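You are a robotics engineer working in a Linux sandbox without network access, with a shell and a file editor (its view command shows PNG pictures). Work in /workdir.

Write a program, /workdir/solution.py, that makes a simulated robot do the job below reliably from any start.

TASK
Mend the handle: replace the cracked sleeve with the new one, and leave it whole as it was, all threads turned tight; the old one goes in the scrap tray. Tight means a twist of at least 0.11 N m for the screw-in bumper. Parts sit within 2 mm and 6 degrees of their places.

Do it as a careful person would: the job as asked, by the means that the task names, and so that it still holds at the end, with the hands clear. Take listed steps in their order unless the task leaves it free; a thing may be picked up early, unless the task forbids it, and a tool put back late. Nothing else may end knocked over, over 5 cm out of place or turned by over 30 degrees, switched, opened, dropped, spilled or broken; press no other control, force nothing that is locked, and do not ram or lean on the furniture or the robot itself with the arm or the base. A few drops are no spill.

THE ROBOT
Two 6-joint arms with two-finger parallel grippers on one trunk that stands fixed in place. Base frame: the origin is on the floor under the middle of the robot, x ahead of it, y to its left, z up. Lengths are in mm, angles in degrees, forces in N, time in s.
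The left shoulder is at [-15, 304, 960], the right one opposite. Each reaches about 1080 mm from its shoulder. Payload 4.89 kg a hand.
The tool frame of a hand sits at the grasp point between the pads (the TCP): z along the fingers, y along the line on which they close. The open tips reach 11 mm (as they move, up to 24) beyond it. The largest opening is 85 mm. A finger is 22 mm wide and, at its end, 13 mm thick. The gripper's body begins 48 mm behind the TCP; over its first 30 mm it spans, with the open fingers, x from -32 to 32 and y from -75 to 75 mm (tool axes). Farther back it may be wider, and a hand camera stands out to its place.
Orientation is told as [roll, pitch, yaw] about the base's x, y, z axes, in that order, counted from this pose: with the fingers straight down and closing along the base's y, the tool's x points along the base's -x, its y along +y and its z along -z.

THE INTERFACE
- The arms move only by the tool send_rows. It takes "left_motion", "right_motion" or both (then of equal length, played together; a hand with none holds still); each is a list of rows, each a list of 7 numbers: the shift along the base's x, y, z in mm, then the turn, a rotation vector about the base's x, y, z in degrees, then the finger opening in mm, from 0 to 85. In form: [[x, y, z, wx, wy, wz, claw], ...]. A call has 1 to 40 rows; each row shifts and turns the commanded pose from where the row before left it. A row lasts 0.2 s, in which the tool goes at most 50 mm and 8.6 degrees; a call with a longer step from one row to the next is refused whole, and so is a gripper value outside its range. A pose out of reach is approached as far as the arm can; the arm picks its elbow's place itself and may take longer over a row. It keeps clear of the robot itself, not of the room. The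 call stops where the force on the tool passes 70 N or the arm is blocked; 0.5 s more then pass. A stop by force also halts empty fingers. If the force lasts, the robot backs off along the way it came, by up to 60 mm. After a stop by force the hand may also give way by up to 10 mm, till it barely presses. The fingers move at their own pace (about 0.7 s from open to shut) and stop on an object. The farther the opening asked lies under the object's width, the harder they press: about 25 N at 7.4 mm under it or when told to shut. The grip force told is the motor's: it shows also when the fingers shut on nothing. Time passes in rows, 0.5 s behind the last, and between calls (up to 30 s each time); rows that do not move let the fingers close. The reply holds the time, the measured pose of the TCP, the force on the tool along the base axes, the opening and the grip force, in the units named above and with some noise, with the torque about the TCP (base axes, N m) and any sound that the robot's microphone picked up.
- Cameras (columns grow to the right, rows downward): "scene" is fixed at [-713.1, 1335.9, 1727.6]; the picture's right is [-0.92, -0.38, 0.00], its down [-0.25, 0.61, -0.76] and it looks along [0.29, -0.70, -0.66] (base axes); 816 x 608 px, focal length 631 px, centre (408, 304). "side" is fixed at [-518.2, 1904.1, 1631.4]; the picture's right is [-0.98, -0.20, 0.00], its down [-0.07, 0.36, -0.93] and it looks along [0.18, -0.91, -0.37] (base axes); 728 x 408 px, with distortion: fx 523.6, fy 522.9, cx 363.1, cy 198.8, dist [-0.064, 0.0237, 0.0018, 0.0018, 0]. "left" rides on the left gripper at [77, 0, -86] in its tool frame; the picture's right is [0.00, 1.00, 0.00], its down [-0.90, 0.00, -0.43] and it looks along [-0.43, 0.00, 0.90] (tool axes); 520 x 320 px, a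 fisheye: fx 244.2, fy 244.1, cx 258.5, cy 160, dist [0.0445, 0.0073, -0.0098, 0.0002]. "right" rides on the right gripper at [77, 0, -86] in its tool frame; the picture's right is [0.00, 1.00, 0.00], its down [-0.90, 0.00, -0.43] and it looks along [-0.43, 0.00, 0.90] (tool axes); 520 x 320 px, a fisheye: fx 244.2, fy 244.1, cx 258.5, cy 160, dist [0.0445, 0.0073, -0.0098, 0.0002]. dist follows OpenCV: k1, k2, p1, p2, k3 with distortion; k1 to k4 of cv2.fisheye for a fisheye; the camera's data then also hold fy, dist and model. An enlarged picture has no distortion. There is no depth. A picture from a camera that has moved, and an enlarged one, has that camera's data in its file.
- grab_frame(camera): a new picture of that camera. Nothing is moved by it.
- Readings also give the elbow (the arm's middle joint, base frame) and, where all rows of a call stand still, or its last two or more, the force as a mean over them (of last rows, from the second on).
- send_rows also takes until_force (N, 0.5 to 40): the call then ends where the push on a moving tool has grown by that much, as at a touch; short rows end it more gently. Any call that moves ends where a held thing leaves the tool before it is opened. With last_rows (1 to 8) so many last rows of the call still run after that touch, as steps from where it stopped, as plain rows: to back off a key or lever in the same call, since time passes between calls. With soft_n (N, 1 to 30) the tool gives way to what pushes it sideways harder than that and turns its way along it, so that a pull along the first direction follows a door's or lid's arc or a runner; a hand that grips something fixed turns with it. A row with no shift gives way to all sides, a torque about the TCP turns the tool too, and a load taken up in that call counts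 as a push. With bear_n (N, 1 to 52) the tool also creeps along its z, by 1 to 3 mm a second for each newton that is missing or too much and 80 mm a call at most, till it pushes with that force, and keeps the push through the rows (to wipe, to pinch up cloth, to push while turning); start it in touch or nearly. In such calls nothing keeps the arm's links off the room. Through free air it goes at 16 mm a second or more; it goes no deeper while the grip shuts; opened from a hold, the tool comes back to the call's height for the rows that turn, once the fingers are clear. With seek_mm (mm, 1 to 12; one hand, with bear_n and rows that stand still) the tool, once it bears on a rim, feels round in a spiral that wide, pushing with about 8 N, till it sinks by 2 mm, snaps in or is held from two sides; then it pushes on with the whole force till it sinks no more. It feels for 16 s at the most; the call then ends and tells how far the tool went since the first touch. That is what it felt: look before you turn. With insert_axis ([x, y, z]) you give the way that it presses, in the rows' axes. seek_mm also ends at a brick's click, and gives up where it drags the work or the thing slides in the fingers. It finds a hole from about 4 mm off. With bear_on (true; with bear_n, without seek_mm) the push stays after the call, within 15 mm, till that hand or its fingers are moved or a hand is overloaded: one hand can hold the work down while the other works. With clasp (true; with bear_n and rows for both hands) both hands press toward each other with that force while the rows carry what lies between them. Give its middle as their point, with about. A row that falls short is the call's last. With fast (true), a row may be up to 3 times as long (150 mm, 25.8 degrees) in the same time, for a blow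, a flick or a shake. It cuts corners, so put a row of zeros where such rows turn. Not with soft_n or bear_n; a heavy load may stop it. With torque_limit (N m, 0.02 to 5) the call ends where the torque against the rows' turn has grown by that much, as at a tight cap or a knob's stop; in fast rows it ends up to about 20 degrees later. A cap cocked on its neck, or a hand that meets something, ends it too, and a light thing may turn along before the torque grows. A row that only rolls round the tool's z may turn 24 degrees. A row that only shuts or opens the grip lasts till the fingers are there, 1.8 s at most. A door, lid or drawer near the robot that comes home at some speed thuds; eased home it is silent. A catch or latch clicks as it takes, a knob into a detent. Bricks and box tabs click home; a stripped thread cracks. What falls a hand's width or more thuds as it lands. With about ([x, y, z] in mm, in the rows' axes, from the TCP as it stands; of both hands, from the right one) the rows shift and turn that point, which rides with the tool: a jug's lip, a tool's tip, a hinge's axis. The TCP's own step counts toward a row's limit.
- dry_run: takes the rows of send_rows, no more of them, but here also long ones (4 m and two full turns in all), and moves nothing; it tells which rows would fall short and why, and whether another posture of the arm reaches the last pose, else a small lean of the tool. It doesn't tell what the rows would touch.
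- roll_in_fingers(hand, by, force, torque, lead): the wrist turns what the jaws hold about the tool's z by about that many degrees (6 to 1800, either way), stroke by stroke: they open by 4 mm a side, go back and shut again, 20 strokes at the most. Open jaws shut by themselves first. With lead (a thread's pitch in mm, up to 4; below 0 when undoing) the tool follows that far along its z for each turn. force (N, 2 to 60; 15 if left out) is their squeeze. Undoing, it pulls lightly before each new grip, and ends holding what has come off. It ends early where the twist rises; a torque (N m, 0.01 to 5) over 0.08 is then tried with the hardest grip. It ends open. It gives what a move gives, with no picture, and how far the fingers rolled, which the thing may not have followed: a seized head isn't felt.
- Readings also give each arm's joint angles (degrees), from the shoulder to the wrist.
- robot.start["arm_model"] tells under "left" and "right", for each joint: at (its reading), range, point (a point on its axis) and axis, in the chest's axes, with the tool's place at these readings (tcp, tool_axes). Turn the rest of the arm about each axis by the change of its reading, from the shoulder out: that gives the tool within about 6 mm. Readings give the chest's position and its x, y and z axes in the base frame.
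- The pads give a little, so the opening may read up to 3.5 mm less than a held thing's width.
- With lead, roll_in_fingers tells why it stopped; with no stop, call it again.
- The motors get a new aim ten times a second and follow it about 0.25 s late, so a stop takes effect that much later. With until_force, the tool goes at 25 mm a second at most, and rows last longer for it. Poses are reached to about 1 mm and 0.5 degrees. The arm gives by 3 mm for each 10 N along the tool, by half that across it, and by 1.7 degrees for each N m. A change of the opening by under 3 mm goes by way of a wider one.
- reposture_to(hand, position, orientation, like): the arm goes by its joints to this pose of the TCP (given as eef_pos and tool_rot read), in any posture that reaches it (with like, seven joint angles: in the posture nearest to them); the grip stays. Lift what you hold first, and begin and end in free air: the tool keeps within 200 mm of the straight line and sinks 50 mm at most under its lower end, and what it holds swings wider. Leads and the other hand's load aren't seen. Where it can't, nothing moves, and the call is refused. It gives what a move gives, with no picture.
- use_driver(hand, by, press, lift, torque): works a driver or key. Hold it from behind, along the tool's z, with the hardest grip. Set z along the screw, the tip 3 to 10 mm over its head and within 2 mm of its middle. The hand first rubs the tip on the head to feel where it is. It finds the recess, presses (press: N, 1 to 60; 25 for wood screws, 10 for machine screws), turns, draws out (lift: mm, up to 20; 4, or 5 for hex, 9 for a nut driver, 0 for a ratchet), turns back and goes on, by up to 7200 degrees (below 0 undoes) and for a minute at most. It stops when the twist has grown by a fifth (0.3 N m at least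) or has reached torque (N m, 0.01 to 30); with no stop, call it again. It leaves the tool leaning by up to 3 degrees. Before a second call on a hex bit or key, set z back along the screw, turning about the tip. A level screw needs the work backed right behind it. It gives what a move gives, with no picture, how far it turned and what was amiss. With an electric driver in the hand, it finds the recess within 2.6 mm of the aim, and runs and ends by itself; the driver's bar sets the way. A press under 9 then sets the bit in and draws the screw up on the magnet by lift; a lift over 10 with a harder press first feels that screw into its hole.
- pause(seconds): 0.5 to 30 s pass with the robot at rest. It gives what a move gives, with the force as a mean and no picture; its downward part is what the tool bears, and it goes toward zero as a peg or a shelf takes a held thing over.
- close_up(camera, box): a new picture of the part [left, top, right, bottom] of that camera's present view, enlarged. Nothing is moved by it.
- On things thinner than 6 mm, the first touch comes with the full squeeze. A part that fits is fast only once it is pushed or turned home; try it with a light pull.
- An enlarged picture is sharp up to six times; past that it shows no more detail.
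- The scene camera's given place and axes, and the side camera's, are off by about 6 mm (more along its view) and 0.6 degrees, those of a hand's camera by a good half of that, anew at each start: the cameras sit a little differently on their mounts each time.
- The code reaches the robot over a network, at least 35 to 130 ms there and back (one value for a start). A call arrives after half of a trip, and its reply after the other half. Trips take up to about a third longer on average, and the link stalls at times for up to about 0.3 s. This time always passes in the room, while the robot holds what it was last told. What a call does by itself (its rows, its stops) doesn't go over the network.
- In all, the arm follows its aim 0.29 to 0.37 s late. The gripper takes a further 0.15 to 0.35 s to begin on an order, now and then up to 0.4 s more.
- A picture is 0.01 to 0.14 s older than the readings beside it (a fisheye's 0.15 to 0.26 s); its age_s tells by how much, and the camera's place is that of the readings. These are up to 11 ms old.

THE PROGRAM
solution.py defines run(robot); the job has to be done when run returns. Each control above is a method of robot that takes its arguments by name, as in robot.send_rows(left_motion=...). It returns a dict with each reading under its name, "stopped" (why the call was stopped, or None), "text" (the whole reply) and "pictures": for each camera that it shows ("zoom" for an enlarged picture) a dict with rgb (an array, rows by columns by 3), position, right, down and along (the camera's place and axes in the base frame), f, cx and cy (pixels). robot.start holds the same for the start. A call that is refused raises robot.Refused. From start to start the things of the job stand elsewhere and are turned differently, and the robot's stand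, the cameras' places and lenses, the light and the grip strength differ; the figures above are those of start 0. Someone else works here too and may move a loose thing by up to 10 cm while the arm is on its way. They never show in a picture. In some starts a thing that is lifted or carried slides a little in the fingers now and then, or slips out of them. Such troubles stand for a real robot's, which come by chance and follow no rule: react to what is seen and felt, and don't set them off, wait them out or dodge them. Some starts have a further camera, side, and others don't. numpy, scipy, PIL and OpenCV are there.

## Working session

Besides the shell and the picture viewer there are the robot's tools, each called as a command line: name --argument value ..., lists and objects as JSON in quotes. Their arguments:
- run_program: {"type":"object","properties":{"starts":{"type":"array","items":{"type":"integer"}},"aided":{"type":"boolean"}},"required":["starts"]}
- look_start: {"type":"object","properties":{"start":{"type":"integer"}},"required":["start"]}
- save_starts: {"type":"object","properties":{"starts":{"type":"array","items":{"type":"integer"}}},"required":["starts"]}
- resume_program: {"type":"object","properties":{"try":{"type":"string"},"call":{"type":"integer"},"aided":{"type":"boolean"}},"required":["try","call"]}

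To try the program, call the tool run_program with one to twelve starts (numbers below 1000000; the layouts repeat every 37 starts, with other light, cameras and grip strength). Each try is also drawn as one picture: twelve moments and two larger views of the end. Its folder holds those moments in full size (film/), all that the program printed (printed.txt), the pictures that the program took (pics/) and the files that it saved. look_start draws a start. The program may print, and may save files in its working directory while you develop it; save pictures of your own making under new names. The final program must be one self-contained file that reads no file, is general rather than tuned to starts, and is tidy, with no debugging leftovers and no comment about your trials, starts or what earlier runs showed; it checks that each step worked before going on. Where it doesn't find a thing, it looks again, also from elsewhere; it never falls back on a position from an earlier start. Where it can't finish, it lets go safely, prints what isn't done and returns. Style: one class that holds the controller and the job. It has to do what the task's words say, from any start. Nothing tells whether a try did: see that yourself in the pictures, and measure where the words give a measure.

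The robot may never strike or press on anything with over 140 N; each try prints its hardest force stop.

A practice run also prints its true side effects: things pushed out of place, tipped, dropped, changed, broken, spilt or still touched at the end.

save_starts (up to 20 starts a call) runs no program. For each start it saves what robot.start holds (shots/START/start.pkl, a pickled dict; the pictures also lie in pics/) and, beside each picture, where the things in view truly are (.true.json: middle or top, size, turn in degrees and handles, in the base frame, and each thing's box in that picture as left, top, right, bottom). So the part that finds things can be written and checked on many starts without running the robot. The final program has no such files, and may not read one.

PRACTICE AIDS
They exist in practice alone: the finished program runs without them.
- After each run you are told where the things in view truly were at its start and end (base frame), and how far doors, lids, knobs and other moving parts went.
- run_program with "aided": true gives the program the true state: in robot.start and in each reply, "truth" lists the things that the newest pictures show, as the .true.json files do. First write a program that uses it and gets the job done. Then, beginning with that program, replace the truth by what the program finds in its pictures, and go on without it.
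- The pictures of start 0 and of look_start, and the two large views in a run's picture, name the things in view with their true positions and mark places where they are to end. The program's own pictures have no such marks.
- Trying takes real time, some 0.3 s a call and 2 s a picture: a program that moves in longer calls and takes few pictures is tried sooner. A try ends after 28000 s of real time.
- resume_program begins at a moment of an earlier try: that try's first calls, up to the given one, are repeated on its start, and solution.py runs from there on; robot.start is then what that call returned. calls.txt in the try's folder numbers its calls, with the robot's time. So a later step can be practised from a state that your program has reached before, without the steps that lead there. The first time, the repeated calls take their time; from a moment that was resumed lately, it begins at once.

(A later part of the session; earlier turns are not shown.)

View /workdir/v/final028.png

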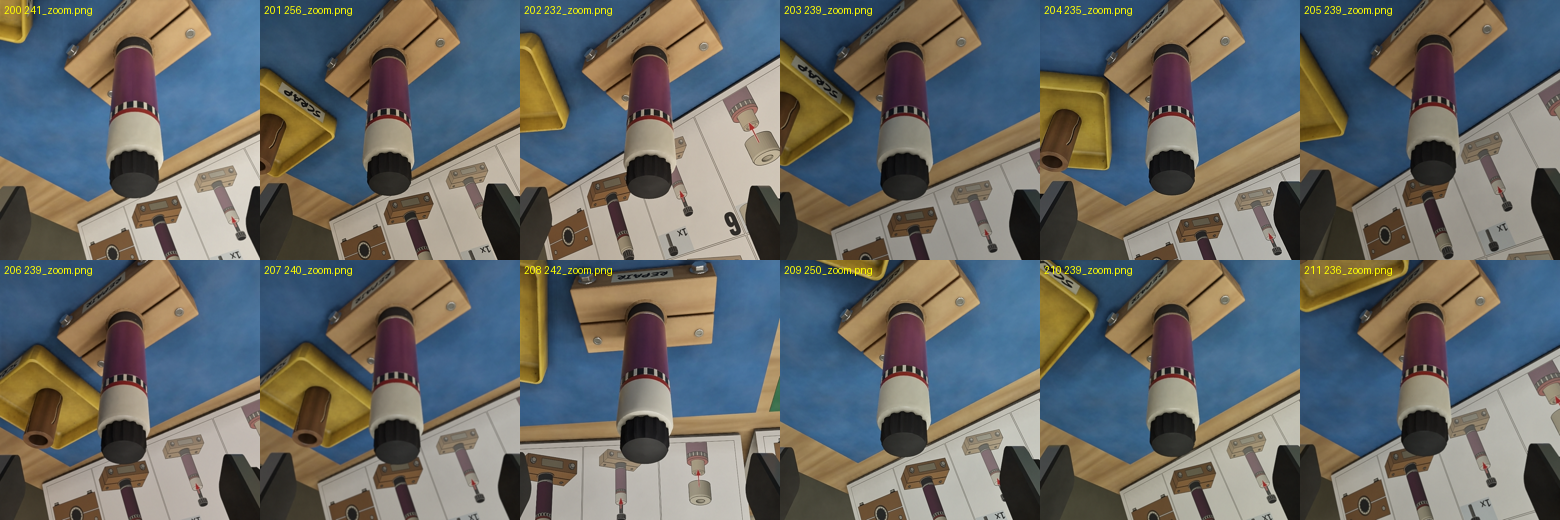

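run_program --starts '[1312,2213,3114,4015,5916,6817,7718,8619,9520,10421,11322,12223]'

```text
start 1312: the program ran to its end; ended at 473 s after 201 calls; force stops 0; side effects: none; picture: runs/029_start1312/film.png
truly, at the start (base frame, mm): sleeve middle [682.0, 290.0, 772.0], turned -110.0 degrees; cream butt cap middle [808.0, 370.0, 872.0], turned -45.0 degrees; screw-in bumper middle [808.0, 370.0, 875.0], turned -45.0 degrees; cracked sleeve middle [808.0, 370.0, 818.0], turned -45.0 degrees; scrap tray top [867.0, 221.0, 744.0], turned 13.0 degrees; nickel joint pin middle [547.0, 447.0, 788.0], turned -45.0 degrees; brass joint ring middle [509.0, 485.0, 760.0], turned -45.0 degrees; black joint ring middle [471.0, 523.0, 760.0], turned -45.0 degrees; cream joint collar middle [433.0, 562.0, 766.0], turned -45.0 degrees; red joint protector middle [585.0, 409.0, 774.0], turned -45.0 degrees; joint parts board middle [490.0, 504.0, 755.0], turned -45.0 degrees; purple stitch ring middle [394.0, 600.0, 761.0], turned -45.0 degrees
truly, at the end (base frame, mm): sleeve middle [808.0, 370.0, 818.0], turned -109.0 degrees; black stitch ring middle [809.0, 370.0, 853.0], turned -44.0 degrees; red trim ring middle [809.0, 370.0, 858.0], turned -44.0 degrees; cream butt cap middle [809.0, 370.0, 872.0], turned -44.0 degrees; screw-in bumper middle [808.0, 370.0, 875.0], turned 173.0 degrees; cracked sleeve middle [868.0, 219.0, 776.0], turned -44.0 degrees; scrap tray top [867.0, 221.0, 744.0], turned 13.0 degrees; scrap tray middle [867.0, 221.0, 754.0], turned 13.0 degrees; handle leaflet middle [1020.0, 429.0, 873.0], turned -42.0 degrees; red joint protector middle [585.0, 409.0, 774.0], turned -45.0 degrees; nickel joint pin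 middle [547.0, 447.0, 788.0], turned -45.0 degrees; brass joint ring middle [509.0, 485.0, 760.0], turned -45.0 degrees
The handle is mended and the cracked sleeve is in the tray.

start 2213: the program ran to its end; ended at 447 s after 195 calls; force stops 0; side effects: none; picture: runs/029_start2213/film.png
truly, at the start (base frame, mm): sleeve middle [893.0, 121.0, 772.0], turned 28.0 degrees; black stitch ring middle [844.0, 264.0, 853.0], turned -45.0 degrees; cream butt cap middle [844.0, 264.0, 872.0], turned -45.0 degrees; screw-in bumper middle [844.0, 264.0, 875.0], turned -45.0 degrees; cracked sleeve middle [844.0, 264.0, 818.0], turned -45.0 degrees; scrap tray top [964.0, 186.0, 744.0], turned -45.0 degrees; nickel joint pin middle [583.0, 341.0, 788.0], turned -45.0 degrees; cream joint collar middle [468.0, 455.0, 766.0], turned -45.0 degrees; black joint ring middle [506.0, 417.0, 760.0], turned -45.0 degrees; brass joint ring middle [544.0, 379.0, 760.0], turned -45.0 degrees; purple stitch ring middle [430.0, 494.0, 761.0], turned -45.0 degrees; joint parts board middle [525.0, 398.0, 755.0], turned -45.0 degrees; red joint protector middle [621.0, 303.0, 774.0], turned -45.0 degrees
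truly, at the end (base frame, mm): sleeve middle [843.0, 264.0, 818.0], turned 28.0 degrees; black stitch ring middle [844.0, 263.0, 853.0], turned -45.0 degrees; red trim ring middle [844.0, 263.0, 858.0], turned -45.0 degrees; cream butt cap middle [844.0, 263.0, 872.0], turned -45.0 degrees; screw-in bumper middle [844.0, 264.0, 875.0], turned 171.0 degrees; cracked sleeve middle [963.0, 186.0, 776.0], turned -45.0 degrees; scrap tray top [964.0, 186.0, 744.0], turned -45.0 degrees; scrap tray middle [964.0, 186.0, 754.0], turned -45.0 degrees; red joint protector middle [621.0, 303.0, 774.0], turned -45.0 degrees; nickel joint pin middle [583.0, 341.0, 788.0], turned -45.0 degrees; handle leaflet middle [1116.0, 394.0, 873.0], turned -42.0 degrees; brass joint ring middle [544.0, 379.0, 760.0], turned -45.0 degrees
The handle is mended and the cracked sleeve is in the tray.

start 3114: the program ran to its end; ended at 434 s after 197 calls; force stops 0; side effects: none; picture: runs/029_start3114/film.png
truly, at the start (base frame, mm): sleeve middle [638.0, -436.0, 772.0], turned -123.0 degrees; cream butt cap middle [733.0, -360.0, 872.0], turned -90.0 degrees; screw-in bumper middle [733.0, -360.0, 875.0], turned -90.0 degrees; cracked sleeve middle [733.0, -360.0, 818.0], turned -90.0 degrees; scrap tray top [763.0, -500.0, 744.0], turned -90.0 degrees; nickel joint pin middle [603.0, -121.0, 788.0], turned -90.0 degrees; brass joint ring middle [603.0, -67.0, 760.0], turned -90.0 degrees; black joint ring middle [603.0, -13.0, 760.0], turned -90.0 degrees; red joint protector middle [603.0, -175.0, 774.0], turned -90.0 degrees; cream joint collar middle [603.0, 41.0, 766.0], turned -90.0 degrees; joint parts board middle [603.0, -40.0, 755.0],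 turned -90.0 degrees; purple stitch ring middle [603.0, 95.0, 761.0], turned -90.0 degrees
truly, at the end (base frame, mm): sleeve middle [733.0, -360.0, 818.0], turned -122.0 degrees; black stitch ring middle [733.0, -361.0, 853.0], turned -89.0 degrees; red trim ring middle [733.0, -361.0, 858.0], turned -89.0 degrees; cream butt cap middle [733.0, -361.0, 872.0], turned -90.0 degrees; screw-in bumper middle [733.0, -360.0, 875.0], turned 125.0 degrees; cracked sleeve middle [763.0, -498.0, 776.0], turned -30.0 degrees; scrap tray top [763.0, -500.0, 744.0], turned -90.0 degrees; scrap tray middle [763.0, -500.0, 754.0], turned -90.0 degrees; red joint protector middle [603.0, -175.0, 774.0], turned -90.0 degrees; handle leaflet middle [987.0, -464.0, 873.0], turned -94.0 degrees; nickel joint pin middle [603.0, -121.0, 788.0], turned -90.0 degrees; brass joint ring middle [603.0, -67.0, 760.0], turned -90.0 degrees; black joint ring middle [603.0, -13.0, 760.0], turned -90.0 degrees; cream joint collar middle [603.0, 41.0, 766.0], turned -90.0 degrees; joint parts board middle [603.0, -40.0, 755.0], turned -90.0 degrees; purple stitch ring middle [603.0, 95.0, 761.0], turned -90.0 degrees
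The handle is mended and the cracked sleeve is in the tray.

start 4015: the program ran to its end; ended at 480 s after 205 calls; force stops 0; side effects: none; picture: runs/029_start4015/film.png
truly, at the start (base frame, mm): sleeve middle [761.0, 215.0, 772.0], turned 66.0 degrees; black stitch ring middle [808.0, 299.0, 853.0], turned -45.0 degrees; cream butt cap middle [808.0, 299.0, 872.0], turned -45.0 degrees; screw-in bumper middle [808.0, 299.0, 875.0], turned -45.0 degrees; cracked sleeve middle [808.0, 299.0, 818.0], turned -45.0 degrees; scrap tray top [902.0, 185.0, 744.0], turned 86.0 degrees; nickel joint pin middle [547.0, 376.0, 788.0], turned -45.0 degrees; red joint protector middle [585.0, 338.0, 774.0], turned -45.0 degrees; brass joint ring middle [509.0, 414.0, 760.0], turned -45.0 degrees; black joint ring middle [471.0, 453.0, 760.0], turned -45.0 degrees; joint parts board middle [490.0, 434.0, 755.0], turned -45.0 degrees; cream joint collar middle [433.0, 491.0, 766.0], turned -45.0 degrees; purple stitch ring middle [394.0, 529.0, 761.0], turned -45.0 degrees; pin joint leaflet middle [772.0, 737.0, 873.0], turned -45.0 degrees; green tip tin middle [398.0, 695.0, 748.0], turned -51.0 degrees
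truly, at the end (base frame, mm): sleeve middle [808.0, 299.0, 818.0], turned 65.0 degrees; black stitch ring middle [808.0, 299.0, 853.0], turned -60.0 degrees; red trim ring middle [808.0, 299.0, 858.0], turned -61.0 degrees; cream butt cap middle [808.0, 299.0, 872.0], turned -61.0 degrees; screw-in bumper middle [808.0, 299.0, 875.0], turned 163.0 degrees; cracked sleeve middle [903.0, 184.0, 776.0], turned -43.0 degrees; scrap tray top [902.0, 185.0, 744.0], turned 86.0 degrees; scrap tray middle [902.0, 185.0, 754.0], turned 86.0 degrees; red joint protector middle [585.0, 338.0, 774.0], turned -45.0 degrees; nickel joint pin middle [547.0, 376.0, 788.0], turned -45.0 degrees; brass joint ring middle [509.0, 414.0, 760.0], turned -45.0 degrees; handle leaflet middle [1113.0, 446.0, 873.0], turned -46.0 degrees
The handle is mended and the cracked sleeve is in the tray.

start 5916: the program ran to its end; ended at 449 s after 200 calls; force stops 0; side effects: none; picture: runs/029_start5916/film.png
truly, at the start (base frame, mm): sleeve middle [701.0, 189.0, 772.0], turned 46.0 degrees; cream butt cap middle [844.0, 264.0, 872.0], turned -45.0 degrees; screw-in bumper middle [844.0, 264.0, 875.0], turned -45.0 degrees; cracked sleeve middle [844.0, 264.0, 818.0], turned -45.0 degrees; scrap tray top [964.0, 186.0, 744.0], turned -45.0 degrees; cream joint collar middle [468.0, 455.0, 766.0], turned -45.0 degrees; purple stitch ring middle [430.0, 494.0, 761.0], turned -45.0 degrees; black joint ring middle [506.0, 417.0, 760.0], turned -45.0 degrees; nickel joint pin middle [583.0, 341.0, 788.0], turned -45.0 degrees; brass joint ring middle [544.0, 379.0, 760.0], turned -45.0 degrees; joint parts board middle [525.0, 398.0, 755.0], turned -45.0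 degrees; red joint protector middle [621.0, 303.0, 774.0], turned -45.0 degrees; blue chalk box middle [366.0, 593.0, 751.0], turned -37.0 degrees; green tip tin middle [433.0, 660.0, 748.0], turned -51.0 degrees
truly, at the end (base frame, mm): sleeve middle [844.0, 264.0, 818.0], turned 45.0 degrees; black stitch ring middle [844.0, 264.0, 853.0], turned -46.0 degrees; red trim ring middle [844.0, 264.0, 858.0], turned -46.0 degrees; cream butt cap middle [843.0, 264.0, 872.0], turned -45.0 degrees; screw-in bumper middle [844.0, 264.0, 875.0], turned 168.0 degrees; cracked sleeve middle [965.0, 185.0, 776.0], turned -45.0 degrees; scrap tray top [964.0, 186.0, 744.0], turned -45.0 degrees; scrap tray middle [964.0, 186.0, 754.0], turned -45.0 degrees; red joint protector middle [621.0, 303.0, 774.0], turned -45.0 degrees; nickel joint pin middle [583.0, 341.0, 788.0], turned -45.0 degrees; brass joint ring middle [544.0, 379.0, 760.0], turned -45.0 degrees; handle leaflet middle [1137.0, 405.0, 873.0], turned -42.0 degrees
The handle is mended and the cracked sleeve is in the tray.

start 6817: the program ran to its end; ended at 556 s after 253 calls; force stops 0; side effects: none; picture: runs/029_start6817/film.png
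truly, at the start (base frame, mm): sleeve middle [742.0, 187.0, 772.0], turned 163.0 degrees; black stitch ring middle [773.0, 334.0, 853.0], turned -45.0 degrees; cream butt cap middle [773.0, 334.0, 872.0], turned -45.0 degrees; screw-in bumper middle [773.0, 334.0, 875.0], turned -45.0 degrees; cracked sleeve middle [773.0, 334.0, 818.0], turned -45.0 degrees; scrap tray top [868.0, 226.0, 744.0], turned -17.0 degrees; nickel joint pin middle [512.0, 412.0, 788.0], turned -45.0 degrees; red joint protector middle [550.0, 373.0, 774.0], turned -45.0 degrees; brass joint ring middle [474.0, 450.0, 760.0], turned -45.0 degrees; black joint ring middle [436.0, 488.0, 760.0], turned -45.0 degrees; cream joint collar middle [397.0, 526.0, 766.0], turned -45.0 degrees; joint parts board middle [455.0, 469.0, 755.0], turned -45.0 degrees; purple stitch ring middle [359.0, 564.0, 761.0], turned -45.0 degrees
truly, at the end (base frame, mm): sleeve middle [773.0, 335.0, 818.0], turned 169.0 degrees; black stitch ring middle [773.0, 334.0, 853.0], turned -55.0 degrees; red trim ring middle [773.0, 334.0, 858.0], turned -56.0 degrees; cream butt cap middle [773.0, 335.0, 872.0], turned -41.0 degrees; screw-in bumper middle [773.0, 334.0, 875.0], turned -180.0 degrees; cracked sleeve middle [869.0, 227.0, 776.0], turned -43.0 degrees; scrap tray top [868.0, 226.0, 744.0], turned -17.0 degrees; scrap tray middle [868.0, 226.0, 754.0], turned -17.0 degrees; red joint protector middle [550.0, 373.0, 774.0], turned -45.0 degrees; nickel joint pin middle [512.0, 412.0, 788.0], turned -45.0 degrees; handle leaflet middle [1053.0, 457.0, 873.0], turned -45.0 degrees; brass joint ring middle [474.0, 450.0, 760.0], turned -45.0 degrees
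Looking again, as the stitch ring has slid in the fingers.
The handle is mended and the cracked sleeve is in the tray.

start 7718: the program ran to its end; ended at 525 s after 238 calls; force stops 0; side effects: none; picture: runs/029_start7718/film.png
truly, at the start (base frame, mm): sleeve middle [877.0, 151.0, 772.0], turned 97.0 degrees; black stitch ring middle [844.0, 335.0, 853.0], turned -45.0 degrees; red trim ring middle [844.0, 335.0, 858.0], turned -45.0 degrees; cream butt cap middle [844.0, 335.0, 872.0], turned -45.0 degrees; screw-in bumper middle [844.0, 335.0, 875.0], turned -45.0 degrees; cracked sleeve middle [844.0, 335.0, 818.0], turned -45.0 degrees; scrap tray top [964.0, 257.0, 744.0], turned -45.0 degrees; nickel joint pin middle [583.0, 412.0, 788.0], turned -45.0 degrees; cream joint collar middle [468.0, 526.0, 766.0], turned -45.0 degrees; black joint ring middle [506.0, 488.0, 760.0], turned -45.0 degrees; brass joint ring middle [544.0, 450.0, 760.0], turned -45.0 degrees; joint parts board middle [525.0, 469.0, 755.0], turned -45.0 degrees; purple stitch ring middle [430.0, 564.0, 761.0], turned -45.0 degrees; red joint protector middle [621.0, 373.0, 774.0], turned -45.0 degrees; blue chalk box middle [366.0, 663.0, 751.0], turned -37.0 degrees; green tip tin middle [433.0, 731.0, 748.0], turned -51.0 degrees
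truly, at the end (base frame, mm): sleeve middle [844.0, 335.0, 818.0], turned 97.0 degrees; black stitch ring middle [844.0, 335.0, 853.0], turned -42.0 degrees; red trim ring middle [844.0, 335.0, 858.0], turned -42.0 degrees; cream butt cap middle [844.0, 335.0, 872.0], turned -41.0 degrees; screw-in bumper middle [844.0, 335.0, 875.0], turned 161.0 degrees; cracked sleeve middle [965.0, 258.0, 776.0], turned -40.0 degrees; scrap tray top [964.0, 257.0, 744.0], turned -45.0 degrees; scrap tray middle [964.0, 257.0, 754.0], turned -45.0 degrees; red joint protector middle [621.0, 373.0, 774.0], turned -45.0 degrees; nickel joint pin middle [583.0, 412.0, 788.0], turned -45.0 degrees; handle leaflet middle [1102.0, 452.0, 873.0], turned -45.0 degrees; brass joint ring middle [544.0, 450.0, 760.0], turned -45.0 degrees
Looking again, as the cracked sleeve has slid in the fingers.
The handle is mended and the cracked sleeve is in the tray.

start 8619: the program ran to its end; ended at 647 s after 292 calls; force stops 0; side effects: none; picture: runs/029_start8619/film.png
truly, at the start (base frame, mm): sleeve middle [780.0, 161.0, 772.0], turned 141.0 degrees; cream butt cap middle [844.0, 264.0, 872.0], turned -45.0 degrees; screw-in bumper middle [844.0, 264.0, 875.0], turned -45.0 degrees; cracked sleeve middle [844.0, 264.0, 818.0], turned -45.0 degrees; scrap tray top [928.0, 87.0, 744.0], turned 164.0 degrees; cream joint collar middle [468.0, 455.0, 766.0], turned -45.0 degrees; black joint ring middle [506.0, 417.0, 760.0], turned -45.0 degrees; purple stitch ring middle [430.0, 494.0, 761.0], turned -45.0 degrees; nickel joint pin middle [583.0, 341.0, 788.0], turned -45.0 degrees; brass joint ring middle [544.0, 379.0, 760.0], turned -45.0 degrees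; joint parts board middle [525.0, 398.0, 755.0], turned -45.0 degrees; red joint protector middle [621.0, 303.0, 774.0], turned -45.0 degrees; blue chalk box middle [366.0, 593.0, 751.0], turned -37.0 degrees; green tip tin middle [433.0, 660.0, 748.0], turned -51.0 degrees; pin joint leaflet middle [807.0, 701.0, 873.0], turned -45.0 degrees
truly, at the end (base frame, mm): sleeve middle [844.0, 264.0, 818.0], turned 134.0 degrees; black stitch ring middle [843.0, 264.0, 853.0], turned -46.0 degrees; red trim ring middle [843.0, 264.0, 858.0], turned -45.0 degrees; cream butt cap middle [843.0, 264.0, 872.0], turned -46.0 degrees; screw-in bumper middle [844.0, 264.0, 875.0], turned 160.0 degrees; cracked sleeve middle [931.0, 88.0, 776.0], turned -45.0 degrees; scrap tray top [928.0, 87.0, 744.0], turned 164.0 degrees; scrap tray middle [928.0, 87.0, 754.0], turned 164.0 degrees; red joint protector middle [621.0, 303.0, 774.0], turned -45.0 degrees; nickel joint pin middle [583.0, 341.0, 788.0], turned -45.0 degrees; handle leaflet middle [1102.0, 370.0, 873.0], turned -48.0 degrees; brass joint ring middle [544.0, 379.0, 760.0], turned -45.0 degrees
Looking again, as stopped in row 9 (left hand): the held thing left the tool; the commanded pose is now the measured one.
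Looking again, as the stitch ring has slid in the fingers.
The handle is mended and the cracked sleeve is in the tray.

start 9520: the program ran to its end; ended at 467 s after 210 calls; force stops 0; side effects: none; picture: runs/029_start9520/film.png
truly, at the start (base frame, mm): sleeve middle [757.0, 166.0, 772.0], turned -109.0 degrees; black stitch ring middle [808.0, 370.0, 853.0], turned -45.0 degrees; cream butt cap middle [808.0, 370.0, 872.0], turned -45.0 degrees; screw-in bumper middle [808.0, 370.0, 875.0], turned -45.0 degrees; cracked sleeve middle [808.0, 370.0, 818.0], turned -45.0 degrees; scrap tray top [928.0, 292.0, 744.0], turned -45.0 degrees; nickel joint pin middle [547.0, 447.0, 788.0], turned -45.0 degrees; red joint protector middle [585.0, 409.0, 774.0], turned -45.0 degrees; brass joint ring middle [509.0, 485.0, 760.0], turned -45.0 degrees; black joint ring middle [471.0, 523.0, 760.0], turned -45.0 degrees; cream joint collar middle [433.0, 562.0, 766.0], turned -45.0 degrees; joint parts board middle [490.0, 504.0, 755.0], turned -45.0 degrees; purple stitch ring middle [394.0, 600.0, 761.0], turned -45.0 degrees; pin joint leaflet middle [772.0, 807.0, 873.0], turned -45.0 degrees
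truly, at the end (base frame, mm): sleeve middle [808.0, 370.0, 818.0], turned -109.0 degrees; black stitch ring middle [808.0, 370.0, 853.0], turned -44.0 degrees; red trim ring middle [808.0, 370.0, 858.0], turned -44.0 degrees; cream butt cap middle [808.0, 370.0, 872.0], turned -44.0 degrees; screw-in bumper middle [808.0, 370.0, 875.0], turned 178.0 degrees; cracked sleeve middle [927.0, 290.0, 776.0], turned -45.0 degrees; scrap tray top [928.0, 292.0, 744.0], turned -45.0 degrees; scrap tray middle [928.0, 292.0, 754.0], turned -45.0 degrees; red joint protector middle [585.0, 409.0, 774.0], turned -45.0 degrees; nickel joint pin middle [547.0, 447.0, 788.0], turned -45.0 degrees; handle leaflet middle [1080.0, 494.0, 873.0], turned -47.0 degrees; brass joint ring middle [509.0, 485.0, 760.0], turned -45.0 degrees
The handle is mended and the cracked sleeve is in the tray.

start 10421: the program ran to its end; ended at 483 s after 200 calls; force stops 0; side effects: none; picture: runs/029_start10421/film.png
truly, at the start (base frame, mm): sleeve middle [891.0, 325.0, 772.0], turned -128.0 degrees; black stitch ring middle [773.0, 334.0, 853.0], turned -45.0 degrees; cream butt cap middle [773.0, 334.0, 872.0], turned -45.0 degrees; screw-in bumper middle [773.0, 334.0, 875.0], turned -45.0 degrees; cracked sleeve middle [773.0, 334.0, 818.0], turned -45.0 degrees; scrap tray top [680.0, 269.0, 744.0], turned -16.0 degrees; nickel joint pin middle [512.0, 412.0, 788.0], turned -45.0 degrees; brass joint ring middle [474.0, 450.0, 760.0], turned -45.0 degrees; black joint ring middle [436.0, 488.0, 760.0], turned -45.0 degrees; cream joint collar middle [397.0, 526.0, 766.0], turned -45.0 degrees; red joint protector middle [550.0, 373.0, 774.0], turned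 -45.0 degrees; joint parts board middle [455.0, 469.0, 755.0], turned -45.0 degrees; purple stitch ring middle [359.0, 564.0, 761.0], turned -45.0 degrees; blue chalk box middle [296.0, 663.0, 751.0], turned -37.0 degrees; scrap tray middle [680.0, 269.0, 754.0], turned -16.0 degrees
truly, at the end (base frame, mm): sleeve middle [773.0, 334.0, 818.0], turned -130.0 degrees; black stitch ring middle [773.0, 334.0, 853.0], turned -43.0 degrees; red trim ring middle [773.0, 334.0, 858.0], turned -43.0 degrees; cream butt cap middle [773.0, 334.0, 872.0], turned -41.0 degrees; screw-in bumper middle [773.0, 334.0, 875.0], turned 169.0 degrees; cracked sleeve middle [680.0, 267.0, 776.0], turned -44.0 degrees; scrap tray top [680.0, 269.0, 744.0], turned -16.0 degrees; scrap tray middle [680.0, 269.0, 754.0], turned -16.0 degrees; red joint protector middle [550.0, 373.0, 774.0], turned -45.0 degrees; nickel joint pin middle [512.0, 412.0, 788.0], turned -45.0 degrees; handle leaflet middle [1041.0, 468.0, 873.0], turned -45.0 degrees; brass joint ring middle [474.0, 450.0, 760.0], turned -45.0 degrees
The handle is mended and the cracked sleeve is in the tray.

start 11322: the program ran to its end; ended at 452 s after 191 calls; force stops 0; side effects: none; picture: runs/029_start11322/film.png
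truly, at the start (base frame, mm): sleeve middle [824.0, -313.0, 772.0], turned -81.0 degrees; black stitch ring middle [733.0, -310.0, 853.0], turned -90.0 degrees; cream butt cap middle [733.0, -310.0, 872.0], turned -90.0 degrees; screw-in bumper middle [733.0, -310.0, 875.0], turned -90.0 degrees; cracked sleeve middle [733.0, -310.0, 818.0], turned -90.0 degrees; scrap tray top [763.0, -450.0, 744.0], turned -90.0 degrees; nickel joint pin middle [603.0, -71.0, 788.0], turned -90.0 degrees; brass joint ring middle [603.0, -17.0, 760.0], turned -90.0 degrees; black joint ring middle [603.0, 37.0, 760.0], turned -90.0 degrees; cream joint collar middle [603.0, 91.0, 766.0], turned -90.0 degrees; red joint protector middle [603.0, -125.0, 774.0], turned -90.0 degrees; joint parts board middle [603.0, 10.0, 755.0], turned -90.0 degrees; purple stitch ring middle [603.0, 145.0, 761.0], turned -90.0 degrees
truly, at the end (base frame, mm): sleeve middle [733.0, -310.0, 818.0], turned -85.0 degrees; black stitch ring middle [733.0, -311.0, 853.0], turned -91.0 degrees; red trim ring middle [733.0, -311.0, 858.0], turned -91.0 degrees; cream butt cap middle [733.0, -311.0, 872.0], turned -91.0 degrees; screw-in bumper middle [733.0, -310.0, 875.0], turned 136.0 degrees; cracked sleeve middle [762.0, -450.0, 776.0], turned -15.0 degrees; scrap tray top [763.0, -450.0, 744.0], turned -90.0 degrees; scrap tray middle [763.0, -450.0, 754.0], turned -90.0 degrees; red joint protector middle [603.0, -125.0, 774.0], turned -90.0 degrees; handle leaflet middle [964.0, -412.0, 873.0], turned -90.0 degrees; nickel joint pin middle [603.0, -71.0, 788.0], turned -90.0 degrees; brass joint ring middle [603.0, -17.0, 760.0], turned -90.0 degrees; black joint ring middle [603.0, 37.0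, 760.0], turned -90.0 degrees; cream joint collar middle [603.0, 91.0, 766.0], turned -90.0 degrees; joint parts board middle [603.0, 10.0, 755.0], turned -90.0 degrees; purple stitch ring middle [603.0, 145.0, 761.0], turned -90.0 degrees
The handle is mended and the cracked sleeve is in the tray.

start 12223: the program ran to its end; ended at 463 s after 208 calls; force stops 0; side effects: none; picture: runs/029_start12223/film.png
truly, at the start (base frame, mm): sleeve middle [804.0, 112.0, 772.0], turned -174.0 degrees; cream butt cap middle [773.0, 334.0, 872.0], turned -45.0 degrees; screw-in bumper middle [773.0, 334.0, 875.0], turned -45.0 degrees; cracked sleeve middle [773.0, 334.0, 818.0], turned -45.0 degrees; scrap tray top [868.0, 366.0, 744.0], turned -134.0 degrees; nickel joint pin middle [512.0, 412.0, 788.0], turned -45.0 degrees; brass joint ring middle [474.0, 450.0, 760.0], turned -45.0 degrees; black joint ring middle [436.0, 488.0, 760.0], turned -45.0 degrees; red joint protector middle [550.0, 373.0, 774.0], turned -45.0 degrees; cream joint collar middle [397.0, 526.0, 766.0], turned -45.0 degrees; joint parts board middle [455.0, 469.0, 755.0], turned -45.0 degrees; purple stitch ring middle [359.0, 564.0, 761.0], turned -45.0 degrees
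truly, at the end (base frame, mm): sleeve middle [773.0, 334.0, 818.0], turned -174.0 degrees; black stitch ring middle [773.0, 334.0, 853.0], turned -42.0 degrees; red trim ring middle [773.0, 334.0, 858.0], turned -42.0 degrees; cream butt cap middle [773.0, 334.0, 872.0], turned -42.0 degrees; screw-in bumper middle [773.0, 334.0, 875.0], turned 173.0 degrees; cracked sleeve middle [869.0, 366.0, 776.0], turned -59.0 degrees; scrap tray top [868.0, 366.0, 744.0], turned -134.0 degrees; scrap tray middle [868.0, 366.0, 754.0], turned -134.0 degrees; red joint protector middle [550.0, 373.0, 774.0], turned -45.0 degrees; nickel joint pin middle [512.0, 412.0, 788.0], turned -45.0 degrees; handle leaflet middle [1047.0, 466.0, 873.0], turned -45.0 degrees; brass joint ring middle [474.0, 450.0, 760.0], turned -45.0 degrees
The handle is mended and the cracked sleeve is in the tray.
```

```bash
cd /workdir; python3 - <<'E'
import glob
from PIL import Image, ImageDraw
ds=sorted(glob.glob('runs/029_start*'),key=lambda d:int(d.split('start')[1]))
W=Image.new('RGB',(6*260,2*260))
for i,d in enumerate(ds):
    z=sorted(glob.glob(d+'/pics/*zoom*.png'))
    im=Image.open(z[-1]).convert('RGB').resize((260,260))
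    ImageDraw.Draw(im).text((4,4),d.split('start')[1]+' '+z[-1].split('/')[-1],fill=(255,255,0))
    W.paste(im,(i%6*260,i//6*260))
W.save('v/final029.png')
z=sorted(glob.glob('runs/029_start8619/pics/*zoom*.png'))
n=len(z); cols=10; s=156
W=Image.new('RGB',(cols*s,((n+cols-1)//cols)*s))
for i,p in enumerate(z):
    im=Image.open(p).convert('RGB').resize((s,s))
    ImageDraw.Draw(im).text((3,3),p.split('/')[-1][:3],fill=(255,255,0))
    W.paste(im,(i%cols*s,i//cols*s))
W.save('v/seq8619.png'); print(n)
E
for d in runs/029_start*; do echo -n "$(grep -c roll_in_fingers $d/calls.txt) "; done; echo; cmp solution.py runs/029_start8619/solution.py && cmp solution.py runs/028_start200/solution.py && echo same
```

```text
39
1 1 1 1 1 1 1 1 1 1 1 1 
same
```

View /workdir/v/final029.png

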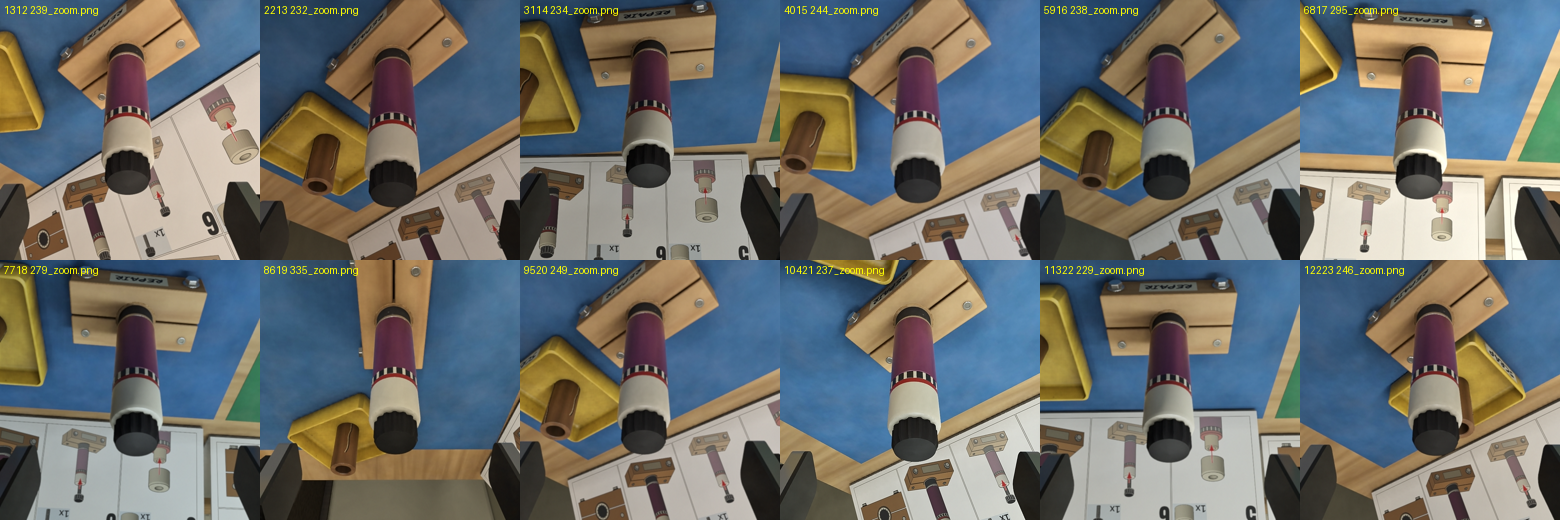

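View /workdir/v/seq8619.png

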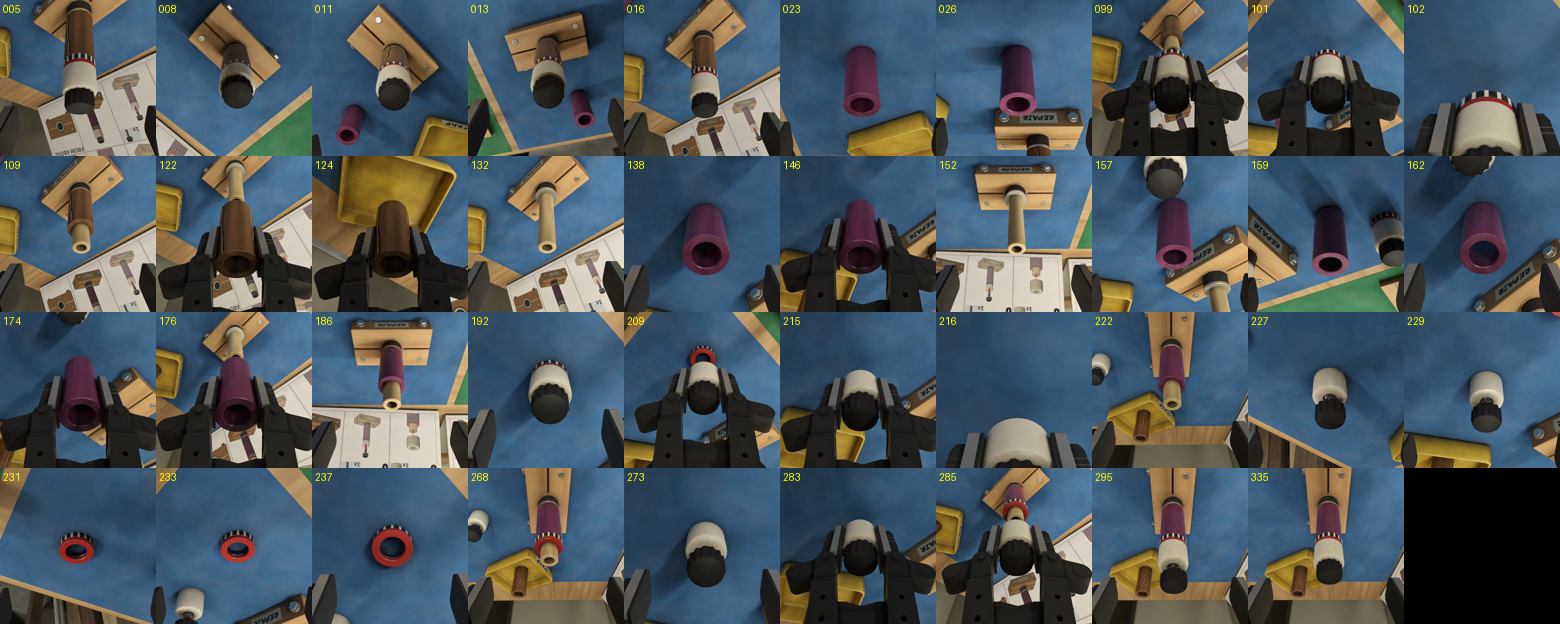

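```bash
cd /workdir && python3 - <<'E'
import glob
from PIL import Image, ImageDraw
z=[p for s in (6817,7718) for p in sorted(glob.glob(f'runs/029_start{s}/pics/*zoom*.png'))[7:]]
n=len(z); cols=11; s=142
W=Image.new('RGB',(cols*s,((n+cols-1)//cols)*s))
for i,p in enumerate(z):
    im=Image.open(p).convert('RGB').resize((s,s))
    ImageDraw.Draw(im).text((3,3),p.split('start')[1][:4]+' '+p.split('/')[-1][:3],fill=(255,255,0))
    W.paste(im,(i%cols*s,i//cols*s))
W.save('v/seq2.png'); print(n)
E
grep -n -E "open\(|pickle|import os|truth|\.save\(" solution.py; python3 -m py_compile solution.py && echo compiled
```

```text
46
compiled
```

View /workdir/v/seq2.png

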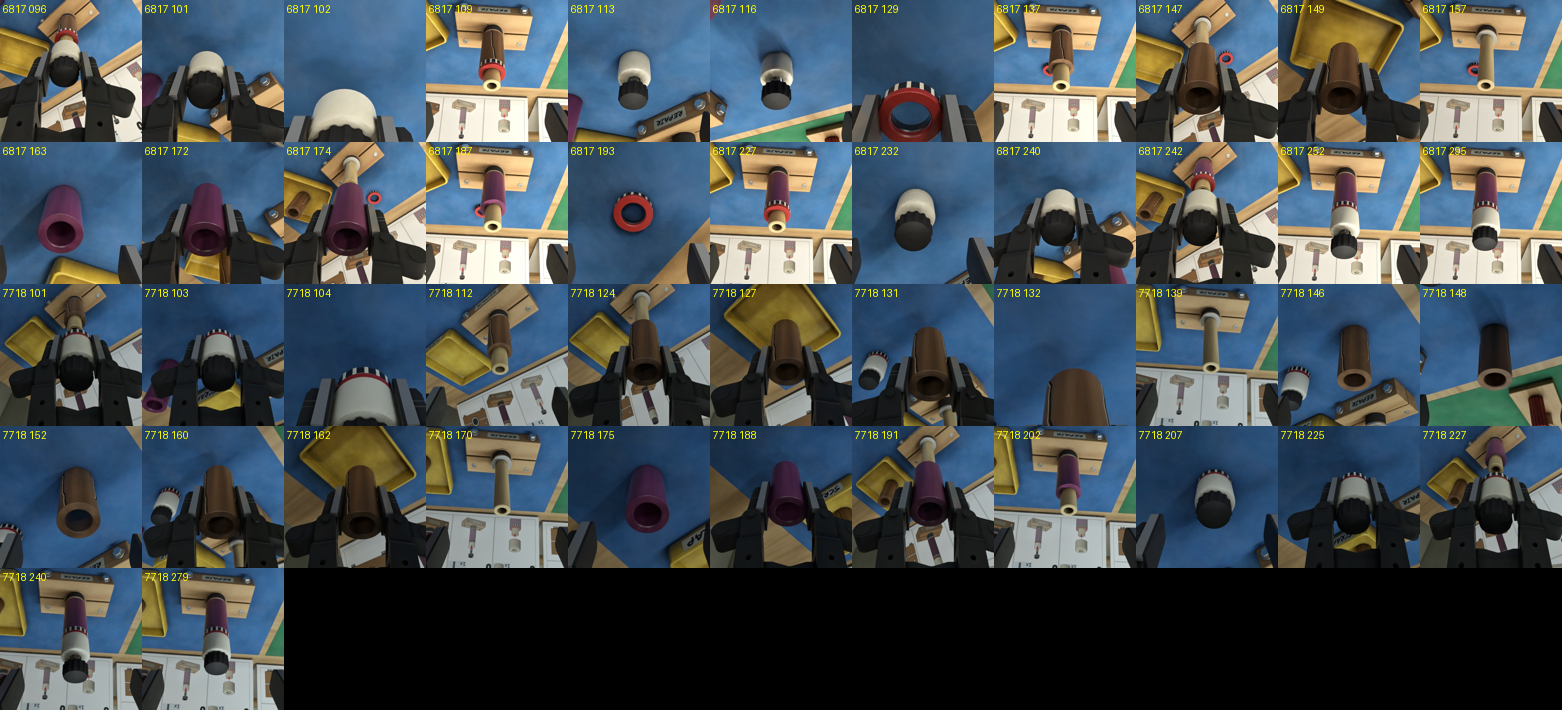

